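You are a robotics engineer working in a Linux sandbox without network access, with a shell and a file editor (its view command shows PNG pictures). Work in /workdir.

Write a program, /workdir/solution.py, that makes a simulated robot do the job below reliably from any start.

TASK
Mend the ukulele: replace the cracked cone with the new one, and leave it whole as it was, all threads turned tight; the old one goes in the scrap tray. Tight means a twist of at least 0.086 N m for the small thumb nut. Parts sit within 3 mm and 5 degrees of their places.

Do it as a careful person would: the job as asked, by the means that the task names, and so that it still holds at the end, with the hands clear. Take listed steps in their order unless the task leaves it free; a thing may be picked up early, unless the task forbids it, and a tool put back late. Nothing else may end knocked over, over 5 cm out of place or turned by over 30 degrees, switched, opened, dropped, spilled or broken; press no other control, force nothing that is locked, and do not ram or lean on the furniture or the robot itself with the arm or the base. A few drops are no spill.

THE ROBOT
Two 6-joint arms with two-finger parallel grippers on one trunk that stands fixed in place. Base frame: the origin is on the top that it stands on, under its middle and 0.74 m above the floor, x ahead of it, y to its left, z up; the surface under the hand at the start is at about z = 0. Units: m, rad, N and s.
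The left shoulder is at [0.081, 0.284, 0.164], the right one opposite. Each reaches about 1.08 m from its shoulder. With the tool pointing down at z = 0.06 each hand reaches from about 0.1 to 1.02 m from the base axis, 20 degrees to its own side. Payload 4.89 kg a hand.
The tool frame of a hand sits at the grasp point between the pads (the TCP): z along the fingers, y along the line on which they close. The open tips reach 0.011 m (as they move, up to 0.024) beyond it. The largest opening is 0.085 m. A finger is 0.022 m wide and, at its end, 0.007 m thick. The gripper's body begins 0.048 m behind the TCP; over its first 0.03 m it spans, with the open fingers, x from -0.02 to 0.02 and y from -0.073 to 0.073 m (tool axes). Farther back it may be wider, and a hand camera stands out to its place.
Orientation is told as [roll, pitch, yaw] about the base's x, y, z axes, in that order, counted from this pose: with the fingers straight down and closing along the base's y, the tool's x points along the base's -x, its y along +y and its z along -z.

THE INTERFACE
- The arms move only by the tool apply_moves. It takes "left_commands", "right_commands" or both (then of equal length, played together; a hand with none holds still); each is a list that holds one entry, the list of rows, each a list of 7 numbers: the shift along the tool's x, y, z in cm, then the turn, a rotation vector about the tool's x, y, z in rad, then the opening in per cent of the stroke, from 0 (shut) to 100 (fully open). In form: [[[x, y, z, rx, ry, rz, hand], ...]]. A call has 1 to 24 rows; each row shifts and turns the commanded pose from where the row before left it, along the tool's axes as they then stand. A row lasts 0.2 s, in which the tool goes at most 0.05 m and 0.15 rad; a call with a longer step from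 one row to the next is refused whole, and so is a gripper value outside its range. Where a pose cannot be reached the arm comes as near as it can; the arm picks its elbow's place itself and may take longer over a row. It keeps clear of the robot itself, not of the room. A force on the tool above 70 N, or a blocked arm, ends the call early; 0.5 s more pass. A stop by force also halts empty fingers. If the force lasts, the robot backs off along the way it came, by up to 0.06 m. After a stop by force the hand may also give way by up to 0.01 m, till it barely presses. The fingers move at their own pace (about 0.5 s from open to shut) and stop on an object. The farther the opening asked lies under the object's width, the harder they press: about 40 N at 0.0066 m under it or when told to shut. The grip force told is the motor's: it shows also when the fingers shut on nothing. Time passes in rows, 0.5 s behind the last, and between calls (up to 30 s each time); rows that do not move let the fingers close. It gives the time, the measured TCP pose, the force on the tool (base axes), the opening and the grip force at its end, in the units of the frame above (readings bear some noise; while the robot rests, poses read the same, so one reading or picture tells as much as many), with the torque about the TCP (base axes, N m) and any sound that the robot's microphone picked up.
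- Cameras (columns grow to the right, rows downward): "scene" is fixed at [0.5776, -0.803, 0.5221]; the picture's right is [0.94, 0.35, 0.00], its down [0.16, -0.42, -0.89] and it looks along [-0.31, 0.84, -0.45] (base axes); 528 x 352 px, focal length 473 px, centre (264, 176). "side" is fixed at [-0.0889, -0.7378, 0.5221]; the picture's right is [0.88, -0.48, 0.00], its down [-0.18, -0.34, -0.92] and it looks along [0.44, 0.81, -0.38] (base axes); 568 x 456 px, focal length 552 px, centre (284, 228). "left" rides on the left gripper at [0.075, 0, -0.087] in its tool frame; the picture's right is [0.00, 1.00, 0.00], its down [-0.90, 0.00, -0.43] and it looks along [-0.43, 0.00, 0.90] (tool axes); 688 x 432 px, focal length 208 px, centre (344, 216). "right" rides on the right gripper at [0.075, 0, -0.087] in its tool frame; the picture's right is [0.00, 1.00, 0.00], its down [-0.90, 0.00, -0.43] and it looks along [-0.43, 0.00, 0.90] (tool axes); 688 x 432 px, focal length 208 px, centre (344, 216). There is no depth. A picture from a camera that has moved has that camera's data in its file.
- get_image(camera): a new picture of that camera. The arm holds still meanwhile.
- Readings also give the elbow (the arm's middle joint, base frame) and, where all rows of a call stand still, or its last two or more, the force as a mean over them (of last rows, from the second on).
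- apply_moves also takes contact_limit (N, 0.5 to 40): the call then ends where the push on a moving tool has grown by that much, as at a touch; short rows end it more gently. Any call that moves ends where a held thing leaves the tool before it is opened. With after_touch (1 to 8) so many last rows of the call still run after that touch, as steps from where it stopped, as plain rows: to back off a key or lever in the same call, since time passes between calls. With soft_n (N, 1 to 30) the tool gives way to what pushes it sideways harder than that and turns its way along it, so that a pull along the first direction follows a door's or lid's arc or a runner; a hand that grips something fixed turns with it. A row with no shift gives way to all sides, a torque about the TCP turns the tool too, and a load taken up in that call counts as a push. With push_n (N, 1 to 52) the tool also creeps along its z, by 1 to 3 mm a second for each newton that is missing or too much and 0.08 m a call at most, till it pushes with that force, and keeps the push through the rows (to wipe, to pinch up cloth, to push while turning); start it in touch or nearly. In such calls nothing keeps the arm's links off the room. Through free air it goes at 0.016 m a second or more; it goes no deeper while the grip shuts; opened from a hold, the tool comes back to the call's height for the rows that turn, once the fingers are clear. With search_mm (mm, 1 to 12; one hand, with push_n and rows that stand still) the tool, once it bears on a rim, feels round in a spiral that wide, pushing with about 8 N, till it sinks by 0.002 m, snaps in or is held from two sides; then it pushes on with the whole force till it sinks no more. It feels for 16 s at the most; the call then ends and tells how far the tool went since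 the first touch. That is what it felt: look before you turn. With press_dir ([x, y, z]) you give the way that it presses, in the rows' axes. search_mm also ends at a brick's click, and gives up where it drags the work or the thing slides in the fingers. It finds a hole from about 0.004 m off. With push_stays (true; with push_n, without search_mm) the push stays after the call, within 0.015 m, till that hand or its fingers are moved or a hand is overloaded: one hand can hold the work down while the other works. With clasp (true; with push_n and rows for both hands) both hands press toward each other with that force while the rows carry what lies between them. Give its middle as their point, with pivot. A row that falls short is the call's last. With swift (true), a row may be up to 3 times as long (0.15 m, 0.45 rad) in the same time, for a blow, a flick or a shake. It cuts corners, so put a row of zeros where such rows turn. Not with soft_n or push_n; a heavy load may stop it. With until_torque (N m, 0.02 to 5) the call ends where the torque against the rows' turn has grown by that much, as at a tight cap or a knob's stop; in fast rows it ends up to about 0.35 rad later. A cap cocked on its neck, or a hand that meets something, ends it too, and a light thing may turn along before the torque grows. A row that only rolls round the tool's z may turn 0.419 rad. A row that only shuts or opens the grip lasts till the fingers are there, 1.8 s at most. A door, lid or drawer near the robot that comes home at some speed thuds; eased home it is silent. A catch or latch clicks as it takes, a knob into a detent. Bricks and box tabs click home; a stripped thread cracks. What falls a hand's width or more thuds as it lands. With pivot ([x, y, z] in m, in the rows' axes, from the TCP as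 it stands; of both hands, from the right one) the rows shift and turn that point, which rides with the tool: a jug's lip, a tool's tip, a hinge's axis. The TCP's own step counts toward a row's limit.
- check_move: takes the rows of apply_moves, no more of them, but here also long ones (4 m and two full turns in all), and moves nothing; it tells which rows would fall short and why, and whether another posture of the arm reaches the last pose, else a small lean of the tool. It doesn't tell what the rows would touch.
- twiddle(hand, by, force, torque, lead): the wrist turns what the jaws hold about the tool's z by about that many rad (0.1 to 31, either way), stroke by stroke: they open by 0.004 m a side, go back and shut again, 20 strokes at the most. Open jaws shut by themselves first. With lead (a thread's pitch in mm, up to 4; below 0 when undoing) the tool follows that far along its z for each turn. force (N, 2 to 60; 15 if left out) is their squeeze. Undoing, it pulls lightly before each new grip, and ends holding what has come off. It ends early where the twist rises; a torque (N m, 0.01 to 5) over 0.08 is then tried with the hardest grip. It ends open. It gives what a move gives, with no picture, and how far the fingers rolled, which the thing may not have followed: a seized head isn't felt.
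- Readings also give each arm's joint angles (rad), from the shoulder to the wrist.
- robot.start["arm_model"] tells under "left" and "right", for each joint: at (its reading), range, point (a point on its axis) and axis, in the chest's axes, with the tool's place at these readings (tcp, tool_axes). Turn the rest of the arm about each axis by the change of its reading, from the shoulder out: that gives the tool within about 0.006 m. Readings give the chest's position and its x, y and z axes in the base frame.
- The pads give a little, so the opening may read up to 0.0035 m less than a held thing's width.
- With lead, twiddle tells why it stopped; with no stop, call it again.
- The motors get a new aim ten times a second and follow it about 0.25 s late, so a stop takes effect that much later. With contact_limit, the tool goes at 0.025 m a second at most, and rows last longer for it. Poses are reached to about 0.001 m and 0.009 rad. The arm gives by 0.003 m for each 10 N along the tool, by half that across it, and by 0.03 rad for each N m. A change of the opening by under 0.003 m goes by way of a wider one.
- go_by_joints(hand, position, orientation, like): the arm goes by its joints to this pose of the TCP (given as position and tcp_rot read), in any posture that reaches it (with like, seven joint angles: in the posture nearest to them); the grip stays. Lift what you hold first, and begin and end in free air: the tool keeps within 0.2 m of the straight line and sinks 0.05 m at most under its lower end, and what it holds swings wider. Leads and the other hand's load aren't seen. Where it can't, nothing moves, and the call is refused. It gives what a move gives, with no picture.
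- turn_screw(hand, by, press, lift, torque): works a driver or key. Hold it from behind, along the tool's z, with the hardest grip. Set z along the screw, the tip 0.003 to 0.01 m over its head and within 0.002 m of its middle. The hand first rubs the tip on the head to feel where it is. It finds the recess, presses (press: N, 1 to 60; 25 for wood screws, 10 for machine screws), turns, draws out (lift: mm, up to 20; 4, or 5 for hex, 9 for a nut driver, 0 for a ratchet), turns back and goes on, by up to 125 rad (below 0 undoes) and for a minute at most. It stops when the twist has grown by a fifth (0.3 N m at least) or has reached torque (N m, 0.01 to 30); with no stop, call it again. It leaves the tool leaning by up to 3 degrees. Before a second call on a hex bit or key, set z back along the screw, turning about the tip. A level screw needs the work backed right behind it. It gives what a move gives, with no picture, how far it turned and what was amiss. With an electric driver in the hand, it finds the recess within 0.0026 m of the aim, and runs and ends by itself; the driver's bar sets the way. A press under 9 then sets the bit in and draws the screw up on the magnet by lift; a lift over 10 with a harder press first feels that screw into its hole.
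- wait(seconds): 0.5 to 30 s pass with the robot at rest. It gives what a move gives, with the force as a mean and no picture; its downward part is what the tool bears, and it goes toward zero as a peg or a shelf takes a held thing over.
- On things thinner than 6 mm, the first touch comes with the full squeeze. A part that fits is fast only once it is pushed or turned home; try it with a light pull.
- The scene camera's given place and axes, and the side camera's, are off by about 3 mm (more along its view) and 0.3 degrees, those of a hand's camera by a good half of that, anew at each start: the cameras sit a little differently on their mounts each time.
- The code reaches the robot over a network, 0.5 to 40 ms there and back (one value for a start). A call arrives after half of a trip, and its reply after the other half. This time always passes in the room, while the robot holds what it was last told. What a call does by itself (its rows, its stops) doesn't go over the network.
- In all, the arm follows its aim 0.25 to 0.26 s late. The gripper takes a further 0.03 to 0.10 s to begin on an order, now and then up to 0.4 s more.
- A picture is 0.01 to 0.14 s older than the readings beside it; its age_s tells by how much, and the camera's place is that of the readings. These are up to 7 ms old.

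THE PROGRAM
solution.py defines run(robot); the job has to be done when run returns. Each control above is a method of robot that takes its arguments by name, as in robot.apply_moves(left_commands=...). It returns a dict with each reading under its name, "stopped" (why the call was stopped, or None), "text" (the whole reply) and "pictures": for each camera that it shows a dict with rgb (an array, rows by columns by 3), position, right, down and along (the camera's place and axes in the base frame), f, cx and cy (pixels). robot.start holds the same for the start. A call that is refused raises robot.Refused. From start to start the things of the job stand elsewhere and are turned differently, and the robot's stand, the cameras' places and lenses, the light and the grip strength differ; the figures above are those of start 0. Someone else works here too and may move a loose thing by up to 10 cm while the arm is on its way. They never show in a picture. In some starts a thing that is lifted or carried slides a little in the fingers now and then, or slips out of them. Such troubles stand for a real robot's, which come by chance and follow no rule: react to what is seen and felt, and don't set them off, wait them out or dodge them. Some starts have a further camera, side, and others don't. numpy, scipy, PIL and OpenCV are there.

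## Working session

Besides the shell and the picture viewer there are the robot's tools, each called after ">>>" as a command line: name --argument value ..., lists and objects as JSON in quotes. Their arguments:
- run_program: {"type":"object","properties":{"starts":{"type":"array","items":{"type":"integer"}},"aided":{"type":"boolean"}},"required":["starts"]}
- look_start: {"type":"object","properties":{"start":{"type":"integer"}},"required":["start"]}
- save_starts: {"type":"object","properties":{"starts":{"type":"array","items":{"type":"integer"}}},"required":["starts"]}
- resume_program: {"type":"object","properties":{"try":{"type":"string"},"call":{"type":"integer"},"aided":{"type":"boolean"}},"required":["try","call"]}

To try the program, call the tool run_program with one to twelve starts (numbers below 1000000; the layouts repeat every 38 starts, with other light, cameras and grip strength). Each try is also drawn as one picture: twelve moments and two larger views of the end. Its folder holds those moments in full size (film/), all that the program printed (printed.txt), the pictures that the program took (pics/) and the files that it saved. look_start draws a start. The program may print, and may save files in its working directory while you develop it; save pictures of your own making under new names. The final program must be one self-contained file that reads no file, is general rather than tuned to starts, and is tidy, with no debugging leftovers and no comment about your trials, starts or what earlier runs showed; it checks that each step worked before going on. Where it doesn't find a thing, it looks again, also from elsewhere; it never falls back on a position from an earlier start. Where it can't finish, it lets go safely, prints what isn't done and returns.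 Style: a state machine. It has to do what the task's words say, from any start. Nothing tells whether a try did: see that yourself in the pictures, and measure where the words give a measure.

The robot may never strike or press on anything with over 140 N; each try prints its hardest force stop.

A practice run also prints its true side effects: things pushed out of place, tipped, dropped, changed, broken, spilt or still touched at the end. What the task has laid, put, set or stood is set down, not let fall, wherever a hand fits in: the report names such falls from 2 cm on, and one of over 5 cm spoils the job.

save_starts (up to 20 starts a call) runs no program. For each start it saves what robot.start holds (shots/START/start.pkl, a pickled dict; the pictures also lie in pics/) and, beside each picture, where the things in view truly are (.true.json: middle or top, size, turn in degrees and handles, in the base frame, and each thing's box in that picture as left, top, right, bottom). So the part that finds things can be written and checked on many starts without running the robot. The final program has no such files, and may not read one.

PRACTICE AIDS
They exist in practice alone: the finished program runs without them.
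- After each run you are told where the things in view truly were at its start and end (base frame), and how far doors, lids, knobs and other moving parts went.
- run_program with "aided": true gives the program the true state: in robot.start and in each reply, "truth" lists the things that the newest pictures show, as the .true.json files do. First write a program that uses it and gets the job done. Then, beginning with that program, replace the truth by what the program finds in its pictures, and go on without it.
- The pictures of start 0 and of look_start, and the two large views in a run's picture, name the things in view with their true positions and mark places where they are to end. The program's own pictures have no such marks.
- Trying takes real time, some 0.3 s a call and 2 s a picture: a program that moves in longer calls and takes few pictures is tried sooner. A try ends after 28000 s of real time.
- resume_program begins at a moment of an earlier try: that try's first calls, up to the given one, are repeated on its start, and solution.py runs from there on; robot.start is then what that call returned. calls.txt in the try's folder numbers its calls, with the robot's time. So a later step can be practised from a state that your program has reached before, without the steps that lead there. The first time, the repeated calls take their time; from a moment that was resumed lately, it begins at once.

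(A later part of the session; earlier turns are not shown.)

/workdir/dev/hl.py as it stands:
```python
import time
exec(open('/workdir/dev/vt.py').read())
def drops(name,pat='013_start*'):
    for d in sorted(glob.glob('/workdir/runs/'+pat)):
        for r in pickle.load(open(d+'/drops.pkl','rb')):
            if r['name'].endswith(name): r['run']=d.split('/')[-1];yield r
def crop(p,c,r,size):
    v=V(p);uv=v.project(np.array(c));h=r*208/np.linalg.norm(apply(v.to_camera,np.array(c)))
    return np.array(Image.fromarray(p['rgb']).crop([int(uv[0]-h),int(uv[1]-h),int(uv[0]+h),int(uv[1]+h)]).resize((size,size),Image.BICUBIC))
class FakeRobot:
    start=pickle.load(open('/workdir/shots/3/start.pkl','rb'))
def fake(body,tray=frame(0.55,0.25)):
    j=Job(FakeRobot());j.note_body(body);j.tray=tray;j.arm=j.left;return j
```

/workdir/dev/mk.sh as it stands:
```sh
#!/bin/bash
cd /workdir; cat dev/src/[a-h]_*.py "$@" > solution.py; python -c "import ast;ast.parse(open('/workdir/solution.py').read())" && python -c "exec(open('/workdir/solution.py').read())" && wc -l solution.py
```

```bash
cd /workdir && cat dev/src/f_bench.py
```

```text
# ---------------------------------------------------------------- finding things

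class Bench:
    """Moves the hands about over the table and finds the things on it."""

    HOME = frame(0.35, 0.0, HIGH)               # high over the middle of the work space
    GRID = grid_round((0.35, 0.25), 0.5, 5 * MM)    # the part of the table that is used
    VANTAGES = [(0.38, 0.02), (0.36, 0.30), (0.52, 0.30), (0.34, -0.16)]

    def __init__(self, robot):
        self.left, self.right = Arm(robot, "left"), Arm(robot, "right")
        self.arm = None             # the arm at work
        self.load = None            # the part in its hand
        self.body = None            # the ukulele's pose
        self.tray = None
        self.bare = None            # where the table is bare, on the grid
        self.shunned = np.zeros(self.GRID.shape[:2])    # how often a part could not be laid there
        self.margin = 8 * MM        # by which a load clears what it passes over
        self.chance = np.random.default_rng(0)
        self.nuts, self.tailpiece, self.plate, self.biscuit, self.old_cone, self.new_cone = ukulele_parts()
        self.parts = [*self.nuts, self.tailpiece, self.plate, self.biscuit, self.old_cone, self.new_cone]

    # ---- moving about

    def use(self, arm):
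        if self.arm is not arm:
            self.come_up()
            arm.rise_to(HIGH)
            (self.right if arm is self.left else self.left).rest()
            arm.wake(self.HOME)
            self.arm = arm
        if not arm.calibrated:
            self.calibrate()

    def arms_for(self, *poses):
        """Both arms, the fitter one first. The left does the work, except where only the right has room."""
        left, right = (arm.room_over(place_of(np.array(poses))).min() for arm in (self.left, self.right))
        return (self.left, self.right) if left > -5 * MM or left > right else (self.right, self.left)

    def come_up(self):
        """Takes the hand that is at work, if any, high over the table."""
        if self.body is not None and self.arm.pose[2, 3] < 0.3:
            self.go_to(self.HOME)

    def relief(self, without=None):
        relief = bare_relief(self.body, self.tray)
        for part in self.parts:
            if part.pose is not None and part is not without and part is not self.load:
                relief.add(apply(part.pose, part.bulk))
        return relief

    def way_to(self, target):
        """Values for the hand that lead over everything to a point over the target.

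        An empty hand takes the shortest way, a load the one on which it is lowest over flat ground.
        """
        arm, part, relief = self.arm, self.load, self.relief()
        bulk = apply(part.held, part.bulk) if part else np.zeros((0, 3))
        hand = hand_bulk(arm.gap)
        margin = self.margin if part else 20 * MM
        roof = Relief(np.maximum(relief.grown(0.7 * margin).heights, 37 * MM))
        start, end = arm.values, arm.values_of(target)
        share = np.linspace(0, 1, 40)[:, None]
        aside = np.array([start[1] - end[1], end[0] - start[0], 0, 0, 0, 0]) * share * (1 - share)
        bends = sorted(np.linspace(-2, 2, 9), key=abs)
        ways = [start + share * (end - start) + aside * (first + share * (second - first))
                for first in bends for second in bends]

        def lifted(way, points):
            room = roof.clearance(frames(way), points)
            heights = way[:, 2] + np.maximum(margin - minimum_filter1d(room, 3), 0)
            heights = np.minimum(np.maximum.accumulate(heights), np.maximum.accumulate(heights[::-1])[::-1])
            return np.column_stack([way[:, :2], heights, way[:, 3:]])

        floor = relief.grown(-20 * MM)
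        coarse = np.vstack([thinned(hand, 200), bulk[:300]])
        foot = -bulk[:, 2].min() if part else 0.0

        def cost(way):
            way = lifted(way, coarse)
            cramped = 100 * np.maximum(-arm.room(frames(way)) - 5 * MM, 0).max()
            if part:
                fall = way[1:, 2] - foot - floor.under(way[1:]) + 5 * MM
                return cramped + np.linalg.norm(np.diff(way[:, :2], axis=0), axis=1) @ fall ** 2
            return cramped + np.linalg.norm(np.diff(np.vstack([start, way, end])[:, :3], axis=0), axis=1).sum()

        way = min(ways, key=cost)
        outward = np.array([*unit(way[20, :2] - arm.foot), 0, 0, 0, 0]) * share * (1 - share)
        way = min((way + bulge * outward for bulge in (0.0, 0.15, 0.3, 0.45, 0.6)), key=cost)
        return lifted(way, np.vstack([hand, bulk]))

    def go_to(self, target):
        """Takes the empty hand to a pose from above."""
        arm = self.arm
        if apart(arm.pose, target) > 12 * MM or arm.misses(target)[1] > 0.2:
            way = self.way_to(target)
            arm.rise_to(way[0, 2], 0.02)
            arm.follow(way, 0.025)
        arm.move(target, 5 * MM, contact_limit=6)

    def overviews(self):
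        """Pictures from where the left hand's camera looks straight down on much of the table."""
        for x, y in self.VANTAGES:
            self.come_up()
            self.left.open_to(Arm.STROKE)
            self.left.move(frame(x, y, 0.35, 0.0, 0.44))
            yield self.left.look()

    def views_round(self, place, height):
        """Pictures of a place from four sides, with the hand at least this high over it."""
        self.use(self.arms_for(frame(*place))[0])
        arm, views = self.arm, []
        arm.open_to(Arm.STROKE)
        roof = self.relief().grown(10 * MM)
        for turn in (-0.75, -0.25, 0.25, 0.75):
            hand = frame(*place[:2], max(place[2] + height, TOP_HEIGHT + 0.05), arm.mid_yaw + turn * PI)
            hand = raised(hand, max(0.0, 15 * MM - roof.clearance(hand[None], hand_bulk(Arm.STROKE))[0]))
            if arm.reaches(hand):
                self.go_to(hand)
                views.append(arm.look())
        return views

    # ---- the ukulele, the tray and the table

    def find_body(self):
        for view in self.overviews():
            for guess in BODY.spots(view, place_of(view.hand), 0.35, TOP_HEIGHT, np.arange(48) * PI / 24, 2):
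                pose, score = BODY.find_near([view], guess, LEVEL * 9)
                if score > 0.45:
                    return pose
        raise Trouble("the ukulele was not found")

    def calibrate(self):
        arm, views = self.arm, []
        body = self.find_body() if self.body is None else self.body
        arm.open_to(Arm.STROKE)
        for x, y, z, yaw, pitch in ((20, 0, 100, 0, 0.5), (10, 80, 67, 0, 0), (10, -110, 67, 0, 0),
                                    (0, -120, 67, -PI / 2, 0), (0, -50, 107, PI / 2, 0.35), (0, 40, 67, PI / 2, 0)):
            arm.move(frame(*place_of(body @ frame_mm(x, y, z)), yaw, pitch))
            views.append(arm.look())
        mount, body, score = calibrate(views, BODY, BODY.find_near(views[:1], body, LEVEL * 9)[0], arm.mount)
        if score < 0.45:
            raise Trouble("the hand camera could not be calibrated")
        arm.mount, arm.calibrated = mount, True
        self.note_body(body)

    def note_body(self, body):
        """Notes where the ukulele lies. The parts on it move with it."""
        for part in self.parts:
            if self.body is None and part is not self.new_cone:
                part.pose = body @ part.seat
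            elif part.pose is not None and self.on_body(part.pose):
                part.pose = body @ inverse(self.body) @ part.pose
        self.body = body

    def on_body(self, pose):
        x, y, _ = place_of(inverse(self.body) @ pose) / MM
        return cv2.pointPolygonTest(body_outline()[:, :2].astype(np.float32), (x, y), False) > 0

    def past_load(self, view):
        return view.without(apply(view.hand @ self.load.held, self.load.shape.points)) if self.load else view

    def follow_body(self, view):
        """The ukulele lies loose in its cradle, so it is measured anew before each step."""
        view = self.past_load(view)
        for spread in (4, 12):
            pose, score = BODY.find_near([view], self.body, LEVEL * spread * [1, 1, 1, 0.5, 1, 1])
            if score > 0.45:
                return self.note_body(pose)
        if self.load:
            raise Trouble("the ukulele is not where it was")
        self.use(self.left)
        self.note_body(self.find_body())
        raise Trouble("the ukulele has been moved")

    def spot(self, shape, yaws, count, wanted=lambda pose: True):
        """The pose at which a thing that stands on the table shows best in the overviews, or None."""
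        self.use(self.left)
        spread = LEVEL * 8 * [1, 1, 1, len(yaws) > 1, 1, 1]
        best, best_score = None, 0.55
        for view in self.overviews():
            for guess in filter(wanted, shape.spots(view, place_of(view.hand), 0.45, 0.0, yaws, count)):
                pose, score = shape.find_near([view], guess, spread)
                if score > best_score:
                    best, best_score = pose, score
        return best

    def find_tray(self):
        tray = self.spot(TRAY, np.arange(12) * PI / 24, 2)
        if tray is None:
            raise Trouble("the scrap tray was not found")
        self.tray = tray

    def spot_new_cone(self):
        """Where the new cone lies flat on the table, or None."""
        taken = (self.plate.pose, self.old_cone.pose, frame(*self.left.foot))
        return self.spot(BRIGHT_CONE, [0.0], 5,
                         lambda pose: pose[1, 3] > self.body[1, 3] and all(apart(pose, other) > 0.1 for other in taken))

    def clear_of_foot(self, part, pose):
        """The nearest pose at which a part can be lifted past the left arm's shoulder."""
        away = place_of(pose)[:2] - self.left.foot
        return frame(*unit(away) * max(0.0, part.shape.size + 0.125 - np.linalg.norm(away))) @ pose

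    def map_table(self):
        """Notes where the table is bare, and where it ends on the left: a wall may stand there."""
        self.use(self.left)
        bare = np.any([view.flatten("wood", self.GRID, 0.0) * view.flatten("seen", self.GRID, 0.0) > 0.5
                       for view in self.overviews()], axis=0)
        wide = bare.sum(axis=0) > 15
        if not wide.any():
            raise Trouble("the table was not seen")
        self.bare = cv2.morphologyEx(bare.astype(np.uint8), cv2.MORPH_CLOSE, np.ones((3, 3)))
        self.left.wall = min(self.left.wall, self.GRID[0, wide, 1].max())

    def clear_table(self, relief):
        """For each place on the grid, how far it is from the nearest thing that is not bare table."""
        bare = self.bare * (relief.under(self.GRID) == 0)
        clear = cv2.distanceTransform(np.pad(bare, 1), cv2.DIST_L2, 5)[1:-1, 1:-1] * 5 * MM
        return np.minimum(clear, np.linalg.norm(self.GRID - self.left.foot, axis=2) - 0.125)

    def free_place(self, part):
        """A bare place on the table, on the left of the ukulele, at which a hand can lay a part."""
        grid, cone = self.GRID, self.new_cone
        clear = self.clear_table(bare_relief(self.body, self.tray))
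        for pose in (cone.pose, self.clear_of_foot(cone, cone.pose)):
            clear = np.minimum(clear, np.linalg.norm(grid - place_of(pose)[:2], axis=2) - cone.shape.size)
        clear -= part.shape.size
        arms = [self.arm] if self.load else [self.left, self.right]
        reached = np.array([arm.room_over(grid) > 3 * MM for arm in arms])
        merit = (np.minimum(clear, 0.03) + 0.012 * reached[0] + 0.08 * cv2.blur(reached.any(axis=0) * 1.0, (27, 27))
                 - 0.04 * np.linalg.norm(grid - place_of(self.body)[:2], axis=2) - 0.05 * self.shunned)
        merit[~reached.any(axis=0) | (clear <= 0) | (grid < [part.shape.size, self.body[1, 3] + 0.15]).any(axis=2)] = -1
        if merit.max() < -0.5:
            raise Trouble("there is no free place on the table")
        place = grid[np.unravel_index(merit.argmax(), merit.shape)]
        self.shunned += np.linalg.norm(grid - place, axis=2) < 0.04
        return frame(*place, 0.0, angles_of(self.body)[0])

    # ---- the parts

    def room_for(self, relief, hands, width, slack=SLACK):
        """By how much the hand clears the relief at these poses, from open till shut on this width."""
        sunk = finger_reach(width) - finger_reach(width + slack)
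        return relief.clearance(hands, hand_bulk(width + slack) - [0, 0, sunk])

    def true_grips(self, part, arm):
        """A part's true grips that have room, the handiest for this arm first."""
        hands = part.true_grips(part.pose, arm.easy_yaw)
        room = self.room_for(self.relief(part), hands, part.width)
        yaws = np.array([angles_of(hand)[0] for hand in hands])
        merit = np.minimum(room / MM, 0.0) - 0.5 * abs(wrap(yaws - arm.easy_yaw)) - 0.1 * abs(wrap(yaws - arm.mid_yaw))
        return [hands[at] for at in np.argsort(-merit) if room[at] > -2.5 * MM and tilt_of(hands[at]) < LEANS[1]]

    def inspect(self, part, least=0.6):
        """Looks at a part's place from close above. Gives its pose if it stands there."""
        self.use(self.arms_for(part.pose)[0])
        arm = self.arm
        hands = [*self.true_grips(part, arm)[:4], frame(*place_of(part.pose @ part.grasp), arm.easy_yaw)]
        hand = next(filter(arm.reaches, (raised(hand, max(0.032, part.headroom + 0.02)) for hand in hands)), None)
        if hand is None:
            return None
        arm.open_to(part.width + 0.03)
        self.go_to(hand)
        view = arm.look()
        if self.on_body(part.pose):
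            self.follow_body(view)
        pose, score = part.shape.find_near([view], part.pose, part.freedom(9), counts=13)
        return pose if score > least else None

    def likely_poses(self, part, views, centre, half):
        """The poses within a square at which a part may lie, by the pictures and by what bears it."""
        relief = self.relief(part)
        floor, roof = relief.grown(-3 * MM), relief.grown(3 * MM)
        bulk = np.vstack([part.bulk[:100], thinned(part.shape.points, 30)])
        count = int(np.clip(80 * (half / part.shape.size) ** 2, 4000, 40000))
        values = np.zeros((count, 6))
        values[:, :2] = centre[:2] + self.chance.uniform(-half, half, (count, 2))
        values[:, 4:] = self.chance.normal(0, 0.4, (count, 2))
        poses = frames(values) @ frame(yaw=angles_of(self.body)[0])
        if part.small:
            poses[:, :3, :3] = Rotation.from_quat(self.chance.normal(size=(count, 4))).as_matrix()
        poses = poses @ inverse(part.shape.centre)
        poses[:, 2, 3] -= floor.clearance(poses, bulk)

        twins = [place_of(other.pose @ other.shape.centre)[:2] for other in self.parts
                 if other.shape is part.shape and other is not part]

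        def doubt(some):
            sunk, afloat = -floor.clearance(some, bulk), roof.clearance(some, bulk)
            middles = place_of(some @ part.shape.centre)[:, :2]
            taken = sum(np.linalg.norm(middles - twin, axis=1) < 0.012 for twin in twins)
            odd = 0.3 * ramp(sunk, 1.5 * MM, 5 * MM + 0.1 * part.shape.size) + 0.15 * ramp(afloat, MM, 5 * MM)
            return taken + odd * (1.0 if part.small else 0.35)

        return part.shape.hunt(views, poses, doubt, part.small), doubt

    def resolve(self, part, views, near):
        """The pose of a part that lies about here, however it lies, and its score."""
        shape = FALLEN_NUT if part in self.nuts else part.shape
        poses, doubt = self.likely_poses(part, views, near, 0.6 * shape.size + 5 * MM)
        spread = [3 * MM] * 3 + [0.15 * (part.period is not None), 0.15, 0.15]
        fits = [shape.refine(views, pose, spread) for pose in shape.unlike(poses, 30 if part.small else 5, True)]
        fits = [(pose, score - doubt(pose[None])[0]) for pose, score in fits]
        pose, score = max(fits, key=lambda fit: fit[1], default=(None, 0.0))
        if pose is None:
            return pose, score
        relief = self.relief(part)
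        on_flat = np.ptp(relief.under(apply(pose, part.bulk))) < MM
        if tilt_of(pose) > (0.3 if on_flat else 2.5 * MM / shape.size + 0.03):
            return pose, score
        upright = frame(*place_of(pose @ shape.centre), angles_of(pose)[0]) @ inverse(shape.centre)
        rise = -relief.grown(-3 * MM).clearance(upright[None], part.bulk)[0]
        level, level_score = part.shape.fit(views, raised(upright, rise * (abs(rise) < 3.5 * MM)), part.freedom(3))
        return level if level_score > score - 0.1 else pose, score

    def sightings(self, part):
        """Poses at which a lost part may lie and their scores: round its last place, then all over the table."""
        last = part.pose
        for half in (0.16, 0.4):
            if half < 0.2:
                centre = place_of(last)
                views = self.views_round(np.array([*centre[:2], TOP_HEIGHT]), 0.13)
            else:
                self.use(self.left)
                centre, views = place_of(self.body), list(self.overviews())
            if not views:
                continue
            for guess in part.shape.unlike(self.likely_poses(part, views, centre, half)[0], 3, False):
                part.pose, near = guess, place_of(guess @ part.shape.centre)
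                try:
                    close = self.views_round(near, 0.05 + 0.5 * part.shape.size)
                finally:
                    part.pose = last
                if len(close) > 1:
                    yield self.resolve(part, close, near)

    def search(self, part):
        best, best_score = None, 0.48
        for pose, score in self.sightings(part):
            if score > best_score:
                best, best_score = pose, score
            if score > 0.63:
                break
        if best is None:
            raise Trouble(f"the {part.name} was not found")
        return part.as_before(best)

    def stands_on_stud(self, nut):
        """Whether a nut that was lost near its stud is seen upright on it."""
        seat = self.body @ nut.seat
        views = self.views_round(place_of(seat), 0.06) if apart(nut.pose, seat) < 0.04 else []
        spread = np.array([1.5, 1.5, 3, 0, 0, 0]) * MM
        return len(views) > 1 and NUT_ON_BRASS.find_near(views, raised(seat, 2 * MM), spread)[1] > 0.68

    def find(self, part):
        """Finds a part: standing where it was left, else wherever it has got to."""
        if not part.astray and tilt_of(part.pose) < 0.01:
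            pose = self.inspect(part)
            if pose is None and part is self.new_cone and not self.on_body(part.pose):
                moved = self.spot_new_cone()
                if moved is not None:
                    part.pose = moved
                    pose = self.inspect(part)
            if pose is None:
                part.astray = True
            else:
                part.pose = pose
        if part.astray:
            part.pose, part.astray = self.search(part), False
```

```bash
cd /workdir && cat dev/src/g_hands.py dev/src/h_job.py
```

```text
# ---------------------------------------------------------------- handling parts

class Workshop(Bench):
    """Picks, carries and places the parts."""

    def __init__(self, robot):
        super().__init__(robot)
        self.width = 0.0            # of the load between the pads
        self.makeshift = False      # whether the load has to be set down and taken anew
        self.tried = []             # the hand's poses in the grips that have failed since the last good one

    def pinch_grips(self, part):
        """Grips and their widths by which a part that has fallen over can be stood up, the best first."""
        relief, rated = self.relief(part), []
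        for pinch in part.pinches:
            width = pinch[0] * MM
            grips, covered = part.pinch_grips(pinch, self.chance)
            if not len(grips):
                continue
            hands, helds = part.pose @ grips, inverse(grips)
            room = np.minimum(self.room_for(relief, hands, width, SCANT_SLACK),
                              self.room_for(relief, hands @ frame(z=0.015), width, SCANT_SLACK))
            snug = sum(self.room_for(relief.grown(2 * MM), hands, width, slack) < 0 for slack in (SCANT_SLACK, SLACK))
            pitches, tilts = part.righting(helds)
            stood = frames(pitches[:, None] * [0, 0, 0, 0, 1, 0])
            fall = Relief().clearance(stood @ helds, part.bulk[:200]) - self.room_for(Relief(), stood, width)
            merit = (0.25 * np.minimum(room / MM, 2.5) + 0.08 * np.minimum(covered, 9) - 0.3 * snug
                     - 0.5 * tilt_of(hands) - 0.4 * abs(pitches) - 4 * np.maximum(tilts - 0.15, 0)
                     - 0.15 * np.maximum(fall / MM + 1, 0))
            rated += [(value, hand, width) for value, hand in zip(merit[room > -MM], hands[room > -MM])]
        return [(hand, width) for _, hand, width in sorted(rated, key=lambda entry: -entry[0])]

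    def failures_like(self, hand):
        """How often a grip much like this one has failed."""
        changes = [inverse(other) @ hand for other in self.tried]
        return sum(np.linalg.norm(place_of(change)) < 0.012 and tilt_of(change) < 0.15 and abs(change[1, 1]) > 0.97
                   for change in changes)

    def choose_grip(self, part, goal):
        """Brings in an arm that can take a part where it lies. Gives the grip, its width, and whether it is a pinch."""
        for arm in self.arms_for(part.pose, goal):
            for pinch in (False, True):
                grips = self.pinch_grips(part) if pinch else [(hand, part.width) for hand in self.true_grips(part, arm)]
                grips = [(hand, width) for hand, width in grips
                         if arm.room(hand) > -0.012 and self.failures_like(hand) < (1 if pinch else 2)]
                for hand, width in [grips[at ** 2] for at in range(40) if at ** 2 < len(grips)] if pinch else grips[:8]:
                    self.use(arm)
                    if arm.reaches(hand):
                        return hand, width, pinch
        self.tried, part.astray = [], True
        raise Trouble(f"the fingers have no room at the {part.name}")

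    def pick(self, part, goal):
        """Takes hold of a part that has just been found, to bring it to a goal."""
        hand, width, pinch = self.choose_grip(part, goal)
        arm, repeated = self.arm, self.failures_like(hand) > 0
        self.tried.append(hand)
        self.makeshift = pinch or arm.room_over(place_of(goal)) < -0.012
        level = tilt_of(part.pose) < 0.01 and not pinch
        tight = pinch and self.room_for(self.relief(part).grown(2 * MM), hand[None], width)[0] < 0
        arm.open_to(width + (SCANT_SLACK if tight else SLACK))
        self.go_to(hand @ frame(z=0.016))
        if level:
            seen, score = part.shape.find_near([arm.look()], part.pose, part.freedom(4))
            if score > 0.45 and apart(seen, part.pose) < 3.5 * MM:
                hand, part.pose = seen @ inverse(part.pose) @ hand, seen
            elif not repeated:
                raise Trouble(f"the {part.name} is not where it was seen")
        arm.settle(hand @ frame(z=0.016), 0.7 * MM)
        part.astray = True
        sunk = finger_reach(width) - finger_reach(arm.opening)
        if arm.feel_to(hand, 4.0, 2 * MM):
            if arm.misses(hand)[0] > 2.5 * MM:
                raise Trouble(f"the fingers did not get round the {part.name}")
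            hand = hand @ frame(z=(inverse(hand) @ arm.pose)[2, 3] + sunk + MM)
        arm.settle(hand, 0.5 * MM)
        arm.shut()
        if abs(arm.gap - width) > 3.5 * MM or arm.gap < width / 2:
            raise Trouble(f"the fingers missed the {part.name}")
        if level:
            seen, score = part.shape.find_near([arm.look()], part.pose, part.freedom(2))
            held = inverse(arm.pose) @ (seen if score > 0.4 else part.pose)
        else:
            held = inverse(hand) @ part.pose
        self.take(part, held, width)

    def take(self, part, held, width):
        if part.period is None and not self.makeshift:
            held = held @ frame(yaw=-angles_of(held)[0])
        self.load, self.width, part.held, part.astray, self.tried = part, width, held, False, []

    def holds(self):
        return self.arm.gap > 0.6 * self.width

    def hand_for(self, pose):
        """The hand's pose that brings the load to this one."""
        part = self.load
        return (pose if part.period else frame(*place_of(pose), self.arm.easy_yaw)) @ inverse(part.held)

    def carry(self, hand):
        """Takes the load, as low as it can go, to a point over this pose of the hand."""
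        arm, part = self.arm, self.load
        start = arm.pose @ part.held
        shift = self.clear_of_foot(part, start) @ inverse(start)
        if np.linalg.norm(place_of(shift)) > 5 * MM:
            arm.rise_to(arm.pose[2, 3] + 8 * MM - start[2, 3], 4 * MM)
            arm.feel_to(shift @ arm.pose, 5.0, 5 * MM)
        way = self.way_to(hand)
        arm.move(frame(*way[0]), 5 * MM, contact_limit=12)
        arm.follow(way, 5 * MM, contact_limit=6)
        if not self.holds():
            raise Trouble(f"the {part.name} left the fingers")

    def lower(self, hand, headroom):
        """Lowers the load till it bears. Gives the height at which the hand stays over this pose."""
        arm = self.arm
        if not arm.feel_to(raised(hand, headroom), 3.0, 3 * MM):
            arm.settle(raised(hand, headroom))
            if not arm.feel_to(raised(hand, -8 * MM)):
                raise Trouble(f"the {self.load.name} finds no hold")
        if not self.holds():
            raise Trouble(f"the {self.load.name} left the fingers")
        return arm.pose[2, 3] - hand[2, 3]

    def release(self, width):
        self.arm.open_to(width + SLACK)
        self.arm.back_off(0.025)

    def let_go(self, place):
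        """Opens the fingers on a load that bears, and notes that it should now be upright at this height."""
        arm, part = self.arm, self.load
        pose = arm.pose @ part.held
        part.pose = frame(*place_of(pose)[:2], place[2, 3], angles_of(pose)[0])
        part.astray = tilt_of(pose) > 0.1
        self.load = None
        self.release(self.width)

    def set_down(self, place, hand=None):
        hand = self.hand_for(place) if hand is None else hand
        self.carry(raised(hand, 8 * MM))
        if self.lower(hand, 8 * MM) > 12 * MM:
            raise Trouble(f"the place for the {self.load.name} is not free")
        self.let_go(place)

    def flat_places(self, part):
        """Places on the ukulele's top and on the table with room for a part, the nearest first.

        Those on the table come later if they have little free room round them.
        """
        relief, reach = self.relief(), part.shape.size + 6 * MM
        on_top = np.all([abs(relief.grown(way * reach).under(self.GRID) - TOP_HEIGHT) < MM for way in (1, -1)], axis=0)
        clear = np.where(on_top, 1.0, self.clear_table(relief))
        good = (clear > reach + 5 * MM) & (self.left.room_over(self.GRID) > 0.015)
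        places = np.dstack([self.GRID, on_top * TOP_HEIGHT])[good]
        far = np.linalg.norm(places - place_of(self.arm.pose @ part.held), axis=1)
        return places[np.argsort(far + 3 * np.maximum(0.11 - clear[good], 0))][::3]

    def standing_hands(self):
        """The load's shelf and flat places, with poses of the hand that stand it there as upright as can be."""
        arm, part = self.arm, self.load
        if part.small and part.period:
            hand = self.hand_for(self.body @ part.shelf)
            if tilt_of(hand) < -LEANS[0] and self.room_for(self.relief(), hand[None], self.width)[0] > -MM:
                yield self.body @ part.shelf, hand
        hand = frame(pitch=float(part.righting(part.held)[0]))
        stood = hand @ part.held
        hand = frame(*-place_of(stood @ part.shape.centre)[:2], -apply(stood, part.bulk)[:, 2].min()) @ hand
        grips = [(hand, self.width), (frame(yaw=angles_of(stood)[0] * bool(part.period)) @ part.grasp, part.width)]
        needs = [min(self.room_for(Relief(), grip[None], width)[0] - MM, 5 * MM) for grip, width in grips]
        turns = np.array([frame(yaw=arm.values[3] + step * PI / 6) for step in sorted(range(-5, 7), key=abs)])
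        relief = self.relief().grown(6 * MM)
        for place in self.flat_places(part):
            spots = frame(*place) @ turns
            roomy = np.all([(self.room_for(relief, spots @ grip, width) > need) & (arm.room(spots @ grip) > 0)
                            for (grip, width), need in zip(grips, needs)], axis=0)
            for spot in spots[roomy][:2]:
                yield spot, spot @ hand

    def stand_up(self):
        """Sets down a load that is in a makeshift grip, where it can be taken anew."""
        for place, hand in itertools.islice(self.standing_hands(), 60):
            if self.arm.reaches(hand):
                return self.set_down(place, hand)
        self.lay_down()
        raise Trouble("there is no place to stand a part up")

    def lay_down(self):
        """Lowers the load, if there is one, on to whatever is under it."""
        part = self.load
        if part and self.holds():
            self.arm.feel_to(raised(self.arm.pose, -0.2), step=3 * MM)
            self.let_go(self.arm.pose @ part.held)
            part.astray = True

    def seat(self):
        """Lowers the load into its place in the ukulele and keeps hold of it. Tells whether it went in."""
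        arm, part = self.arm, self.load
        self.carry(raised(self.hand_for(self.body @ part.entry), part.headroom))
        for attempt in range(4):
            arm.rise_to(self.hand_for(self.body @ part.entry)[2, 3] + part.headroom + 2 * MM, 5 * MM)
            self.follow_body(arm.look())
            hand = self.hand_for(self.body @ part.entry)
            arm.settle(raised(hand, arm.pose[2, 3] - hand[2, 3]), 0.7 * MM)
            if self.lower(hand, part.headroom) > 1.5 * MM and attempt > 0 and part.search:
                arm.wriggle(part.search)
            if arm.pose[2, 3] - hand[2, 3] < 1.5 * MM and self.holds():
                return True
        return False

    def straddle(self, nut):
        """Puts the open fingers round a nut on its stud."""
        self.use(self.left)
        arm = self.arm
        arm.open_to(nut.width + SLACK)
        self.go_to(raised(frame(*nut.turning_place(self.body), arm.easy_yaw), 0.02))
        self.follow_body(arm.look())
        hand = frame(*nut.turning_place(self.body), arm.easy_yaw)
        arm.settle(raised(hand, 0.02), 0.7 * MM)
        if arm.feel_to(hand, 5.0, 3 * MM) and arm.misses(hand)[0] > 3 * MM:
            nut.astray = True
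            raise Trouble(f"the fingers did not get round the {nut.name}")
        arm.settle(hand)

    def turn(self, nut, angle):
        """Turns the nut between the fingers, tightening it if the angle is above 0. Gives why that stopped."""
        force, torque = (15, TIGHTENING_TORQUE) if angle > 0 else (30, LOOSENING_TORQUE)
        stopped, turned = self.arm.twiddle(angle, force, torque)
        if "nothing" in stopped:
            nut.astray = True
            raise Trouble(f"the {nut.name} is not on its stud")
        nut.turned += math.copysign(turned, angle)
        return stopped

    def undo(self, nut):
        """Turns a nut off its stud and keeps hold of it."""
        self.straddle(nut)
        if not any("come off" in self.turn(nut, -25) for _ in range(5)):
            raise Trouble(f"the {nut.name} does not come off")
        self.makeshift, nut.threaded = False, False
        self.take(nut, inverse(nut.turning), nut.width)

    def drive(self, nut):
        """Turns the nut between the fingers down its thread. Tells whether it has got tight.

        The hand's height drifts as it turns, so that is put right before each turn.
        """
        arm = self.arm
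        arm.open_to(nut.width + SLACK)
        for _ in range(8):
            arm.settle(raised(arm.pose, nut.turning_place(self.body)[2] - arm.pose[2, 3]), 0.25 * MM)
            stopped = self.turn(nut, 2 * PI)
            if stopped:
                break
        self.release(nut.width)
        return "rose to the torque" in stopped

    def square(self, part, nut):
        """Slackens a nut and squeezes the part under it straight."""
        self.straddle(nut)
        self.turn(nut, -PI)
        self.release(nut.width)
        self.arm.open_to(part.width + SLACK)
        hand = raised(part.true_grips(self.body @ part.seat, 0.0)[0], MM)
        self.go_to(hand)
        self.arm.settle(hand)
        self.arm.shut()
        self.release(part.width)


# ---------------------------------------------------------------- the job

class State(enum.Enum):
    SURVEY = "find the ukulele, the tray and the new cone"
    UNSCREW = "take off the thumb nuts"
    STRIP = "take off the tailpiece, the cover plate and the biscuit bridge"
    SCRAP = "put the cracked cone in the scrap tray"
    REBUILD = "fit the new cone, the biscuit bridge, the cover plate and the tailpiece"
    SCREW = "fit and tighten the thumb nuts"
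    CHECK = "check the ukulele"
    DONE = "done"


class Job(Workshop):
    """The state machine. A state looks whether its next part is where it belongs, and else acts on it."""

    TRIES = 20      # passes for one part

    def __init__(self, robot):
        super().__init__(robot)
        self.tries = 0
        self.bare_place = None      # where the cover plate waits on the table

    def run(self, state=State.SURVEY):
        steps = {State.SURVEY: self.survey, State.UNSCREW: self.unscrew, State.STRIP: self.strip,
                 State.SCRAP: self.scrap, State.REBUILD: self.rebuild, State.SCREW: self.screw,
                 State.CHECK: self.check}
        troubled = False
        while state is not State.DONE and self.tries < self.TRIES:
            self.tries += 1
            try:
                if troubled:
                    self.recover()
                state, troubled = steps[state](), False
            except (Trouble, self.left.robot.Refused) as trouble:
                print(f"While trying to {state.value}: {trouble}.")
                troubled = True
        self.withdraw()
        if state is State.DONE:
            print("The ukulele is mended.")
        else:
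            states = list(State)
            print("Not done: " + "; ".join(rest.value for rest in states[states.index(state):-1]) + ".")

    def finish(self, part):
        part.done, self.tries, self.margin = True, 0, 8 * MM

    def recover(self):
        """Takes stock after a trouble: is the load still there, and are the fingers free?"""
        arm, part = self.arm, self.load
        if part and self.holds():
            self.margin = min(self.margin + 6 * MM, 26 * MM)
            return
        if part:
            self.load, part.astray = None, True
            part.pose = frame(*place_of(arm.pose @ part.held)[:2], 0.0, angles_of(self.body)[0])
            part.pose[2, 3] -= self.relief(part).clearance(part.pose[None], part.bulk)[0]
        elif arm:
            arm.open_to(max(arm.gap + 8 * MM, arm.opening))
        if arm and arm.pose[2, 3] < TOP_HEIGHT + 0.06:
            arm.back_off(0.03)

    def withdraw(self):
        """Sets down what the hand may still hold, and takes it clear."""
        for step in (self.lay_down, self.recover, self.come_up):
            try:
                step()
            except (Trouble, self.left.robot.Refused) as trouble:
                print(f"While letting go: {trouble}.")

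    def fetch(self, part, goal, within, turn=PI):
        """Tells whether a part is in the hand with a true grip. If it stands at its goal it is left alone."""
        if not self.load:
            self.find(part)
            if part.stands_at(goal, within, turn):
                self.finish(part)
                return False
            self.pick(part, goal)
        if self.makeshift:
            self.stand_up()
        return self.load is not None

    def fetch_to_fit(self, part, within):
        """As fetch. The grip on a small part is exact enough only if it was taken from its shelf."""
        if not self.fetch(part, self.body @ part.seat, within, 0.07):
            return False
        if part.small and not part.stands_at(self.body @ part.shelf, 0.01):
            self.set_down(self.body @ part.shelf)
        return self.load is not None

    def put_aside(self, part):
        if part.small:
            if self.fetch(part, self.body @ part.shelf, 6 * MM, 0.3):
                self.set_down(self.body @ part.shelf)
        else:
            if self.bare_place is None:
                self.map_table()
            if self.bare_place is None or self.load:
                self.bare_place = self.free_place(part)
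            if self.fetch(part, self.bare_place, 0.015):
                self.set_down(self.bare_place)

    def is_threaded(self, nut):
        """Whether a nut is on its stud. One that the fingers have missed or lost is looked for."""
        if nut.astray and self.stands_on_stud(nut):
            nut.pose, nut.threaded, nut.astray = self.body @ nut.seat, True, False
        elif nut.astray:
            self.find(nut)
            nut.threaded = apart(nut.pose, self.body @ nut.seat) < 2.5 * MM and tilt_of(nut.pose) < 0.2
        return nut.threaded

    def survey(self):
        self.map_table()
        self.new_cone.pose = self.spot_new_cone()
        if self.new_cone.pose is None:
            raise Trouble("the new cone was not found")
        self.find_tray()
        return State.UNSCREW

    def unscrew(self):
        nut = next((nut for nut in self.nuts if not nut.done), None)
        if nut is None:
            return State.STRIP
        if self.is_threaded(nut):
            self.undo(nut)
        self.put_aside(nut)
        return State.UNSCREW

    def strip(self):
        part = next((part for part in (self.tailpiece, self.plate, self.biscuit) if not part.done), None)
        if part is None:
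            return State.SCRAP
        self.put_aside(part)
        return State.STRIP

    def scrap(self):
        cone = self.old_cone
        if cone.done:
            for part in self.parts:
                part.done = part is cone
            return State.REBUILD
        if self.fetch(cone, raised(self.tray, 4 * MM), 0.03):
            self.carry(self.hand_for(raised(self.tray, 0.045)))
            view = self.past_load(self.arm.look())
            pose, score = max((TRAY.find_near([view], self.tray, LEVEL * spread, counts=13) for spread in (8, 30)),
                              key=lambda fit: fit[1])
            if score > 0.5:
                self.tray = pose
                self.set_down(raised(pose, 4 * MM))
            else:
                self.seat()
                self.let_go(self.body @ cone.seat)
                self.find_tray()
        return State.SCRAP

    def rebuild(self):
        part = next((part for part in (self.new_cone, self.biscuit, self.plate, self.tailpiece) if not part.done), None)
        if part is None:
            return State.SCREW
        if self.fetch_to_fit(part, 2.5 * MM):
            seated = self.seat()
            if seated or not part.small:
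                self.let_go(self.body @ part.seat)
                part.astray = not seated
            else:
                self.set_down(self.body @ part.shelf)
        return State.REBUILD

    def screw(self):
        nut = next((nut for nut in self.nuts[::-1] if not nut.done), None)
        if nut is None:
            return State.CHECK
        if self.is_threaded(nut):
            self.straddle(nut)
            was_tight, nut.tight = nut.tight, self.drive(nut)
            if was_tight and nut.tight:
                self.accept(nut)
        elif self.fetch_to_fit(nut, 0.0):
            if self.seat():
                self.load, nut.pose = None, self.body @ nut.seat
                nut.threaded, nut.turned, nut.tight = True, 0.0, False
                nut.tight = self.drive(nut)
            else:
                self.set_down(self.body @ nut.shelf)
        return State.SCREW

    def accept(self, nut):
        """Makes sure that a nut that was tight at two tries is home, and that what it clamps lies straight."""
        if nut.turned < 0.8 * nut.THREAD:
            self.undo(nut)
            raise Trouble(f"the {nut.name} jams on its thread")
        part = self.tailpiece
        if apart(nut.seat, part.seat) < MM and self.tries < self.TRIES - 4:
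            pose = self.inspect(part, 0.4)
            if pose is not None and angle_of(inverse(self.body) @ pose) > 0.05:
                nut.tight = False
                self.square(part, nut)
                raise Trouble(f"the {part.name} has turned with the nut")
        self.finish(nut)

    def check(self):
        for part in (self.tailpiece, self.plate):
            pose = self.inspect(part, 0.4)
            if pose is None or apart(pose, self.body @ part.seat) > 3 * MM:
                raise Trouble(f"the {part.name} is not seen in its place")
        return State.DONE


def run(robot):
    Job(robot).run()
```

```bash
cd /workdir && cat dev/inject.py; cat dev/hook.py | head -60; (OMP_NUM_THREADS=1 timeout 500 python dev/fuzz.py 0 4 2>&1 | tail -20)
```

```text
# ---- practice only: lets loads fall at random moments
_I={'plan':{},'rng':None,'key':None,'rows':0}
_ROWS={'near nut':50,'tail nut':75,'far nut':55,'tailpiece':100,'cover plate':130,'biscuit bridge':55,'cracked cone':130,'new cone':130}
_P=0.42;_SEED=3
_play0=Arm._play
def _play2(self,poses,**o):
    j=_S['job']
    if j is None or j.load is None or self.opening!=0.0 or 'search_mm' in o: return _play0(self,poses,**o)
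    if _I['rng'] is None: _I['rng']=np.random.default_rng(_SEED+int(abs(self.robot.start['left_position'][0])*1e4+abs(self.robot.start['right_position'][1])*1e6))
    key=(j.load.name,j.old_cone.done)
    if key not in _I['plan']: _I['plan'][key]=int(_I['rng'].uniform(3,_ROWS[key[0]]*0.8)) if _I['rng'].random()<_P else None
    n=_I['plan'][key]
    if n is None: return _play0(self,poses,**o)
    if n>=len(poses)-1:
        _I['plan'][key]=n-(len(poses)-1);return _play0(self,poses,**o)
    _I['plan'][key]=None
    if n>0 and _play0(self,poses[:n+1],**o): return True
    _log('INJECT',key,_f(self.pose@j.load.held))
    for w in (j.width+0.012,0.0):
        self.opening=w
        self.read(self.robot.apply_moves(**self._commands(np.array([self.pose]*2))))
    if self.gap<0.6*j.width: raise Trouble('the part left the fingers (injected)')
    _log('INJECT: caught again')
    return _play0(self,poses[n:],**o)
Arm._play=_play2

# ======================= practice hook (not part of the final program)
import pickle as _pk, traceback as _tb, functools as _ft, time as _tm
_S={'n':0,'clock':0,'depth':0,'truth':None,'calls':0,'job':None}
def _log(*a):
    with open('log.txt','a') as f: print(f"[{_S['clock']:.0f} c{_S['calls']}]"+' '*_S['depth'],*a,file=f)
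def _f(x):
    if isinstance(x,np.ndarray) and x.shape==(4,4): return '<%.1f %.1f %.1f|%.0f %.1f %.1f>'%(*(x[:3,3]*1000),*np.degrees(angles_of(x)))
    if isinstance(x,Part): return x.name
    if isinstance(x,Arm): return x.side
    if isinstance(x,(View,dict)) or callable(x): return '.'
    if isinstance(x,(tuple,list)): return '('+' '.join(_f(y) for y in x[:5])+')'
    if isinstance(x,(float,np.floating)): return '%.4f'%x
    if isinstance(x,np.ndarray): return str((x*1000).round().tolist())[:40]
    return str(x)[:60]
def _tr(name,near):
    name='small thumb nut' if name.endswith('nut') else name
    c=[t for t in (_S['truth'] or []) if t['name'].endswith(name) and 'centre' in t]
    if not c or near is None: return ''
    t=min(c,key=lambda t:np.linalg.norm(np.array(t['centre'][:2])-near[:2,3]))
    return 'TRUE(%d %d f%d y%d t%d)'%(round(t['centre'][0]*1000),round(t['centre'][1]*1000),round(t['foot_top_z'][0]*1000),(t['yaw']+270)%360-180,t['tilt'])
def _wrap(cls,name,after=None,both=False):
    fn=getattr(cls,name)
    @_ft.wraps(fn)
    def w(self,*a,**k):
        if after is None or both: _log('>',name,*map(_f,a))
        _S['depth']+=1
        try: r=fn(self,*a,**k)
        except Trouble as e:
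            if not hasattr(e,'seen'): e.seen=1;_log('!! TROUBLE',name,e)
            raise
        finally: _S['depth']-=1
        if after is not None: _log(name,*map(_f,a),'->',_f(r),after(self,*a))
        return r
    setattr(cls,name,w)
_read=Arm.read
def _read2(self,reply):
    _S['clock']=reply['clock'];_S['truth']=reply.get('truth',_S['truth']);self.reply=reply;r=_read(self,reply);j=_S['job']
    if j is not None:
        _S['calls']+=1
        st=reply['stopped']
        if st and 'as much as was asked' not in st: _log('STOP',st[:160])
        if j.load is not None and _S['truth']: _log('   ~',_f(self.pose@j.load.held),_tr(j.load.name,self.pose),'gap%.1f'%(self.gap*1000))
    return r
Arm.read=_read2
def _look(self):
    if self.hurried: self._stand()
    rep=self.robot.get_image(camera=self.side);p=dict(rep['pictures'][self.side]);_S['truth']=rep.get('truth');_S['n']+=1;_S['calls']+=1;j=_S['job']
    p.update(hand=self.pose,mount=self.mount,gap=self.gap,truth=_S['truth'],side=self.side,body=j.body,tray=j.tray,load=j.load and (j.load.name,j.load.held),poses={q.name:q.pose for q in j.parts})
    _pk.dump(p,open(f"p{_S['n']:03d}.pkl",'wb'));_log('pic',_S['n'],_f(self.pose))
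    return View(p,self.pose,self.mount,self.gap)
Arm.look=_look
_names={id(v):k for k,v in list(globals().items()) if isinstance(v,Shape)}
_fn=Shape.find_near
def _fn2(self,views,pose,*a,**k):
    r=_fn(self,views,pose,*a,**k);n=_names.get(id(self),'?')
    _log('  see',n,_f(r[0]),'s%.2f'%r[1],_tr({'NUT':'nut','TAILPIECE':'tailpiece','PLATE':'cover plate','BISCUIT':'biscuit bridge','CONE':'cone','BRIGHT_CONE':'new cone','TRAY':'scrap tray'}.get(n,'?'),r[0]));return r
Shape.find_near=_fn2
_st=lambda a,*_:_f(a.pose)+' F'+str(a.reply[a.side+'_wrist_force'])+' gap%.1f'%(a.gap*1000)
for _n in ('settle','feel_to','wriggle','shut','twiddle'): _wrap(Arm,_n,_st)
0 0 350 1 8s The ukulele is mended. | 
1 0.08 488 7 14s The ukulele is mended. | 
2 0.03 351 1 6s The ukulele is mended. | 
3 0.0 350 1 5s The ukulele is mended. | 
```

```bash
cd /workdir && cp -r dev/src dev/src_v8 && sed -i 's/_SEED=3/_SEED=4/' dev/inject.py && dev/mk.sh dev/hook.py dev/inject.py
```

```text
1961 solution.py
```

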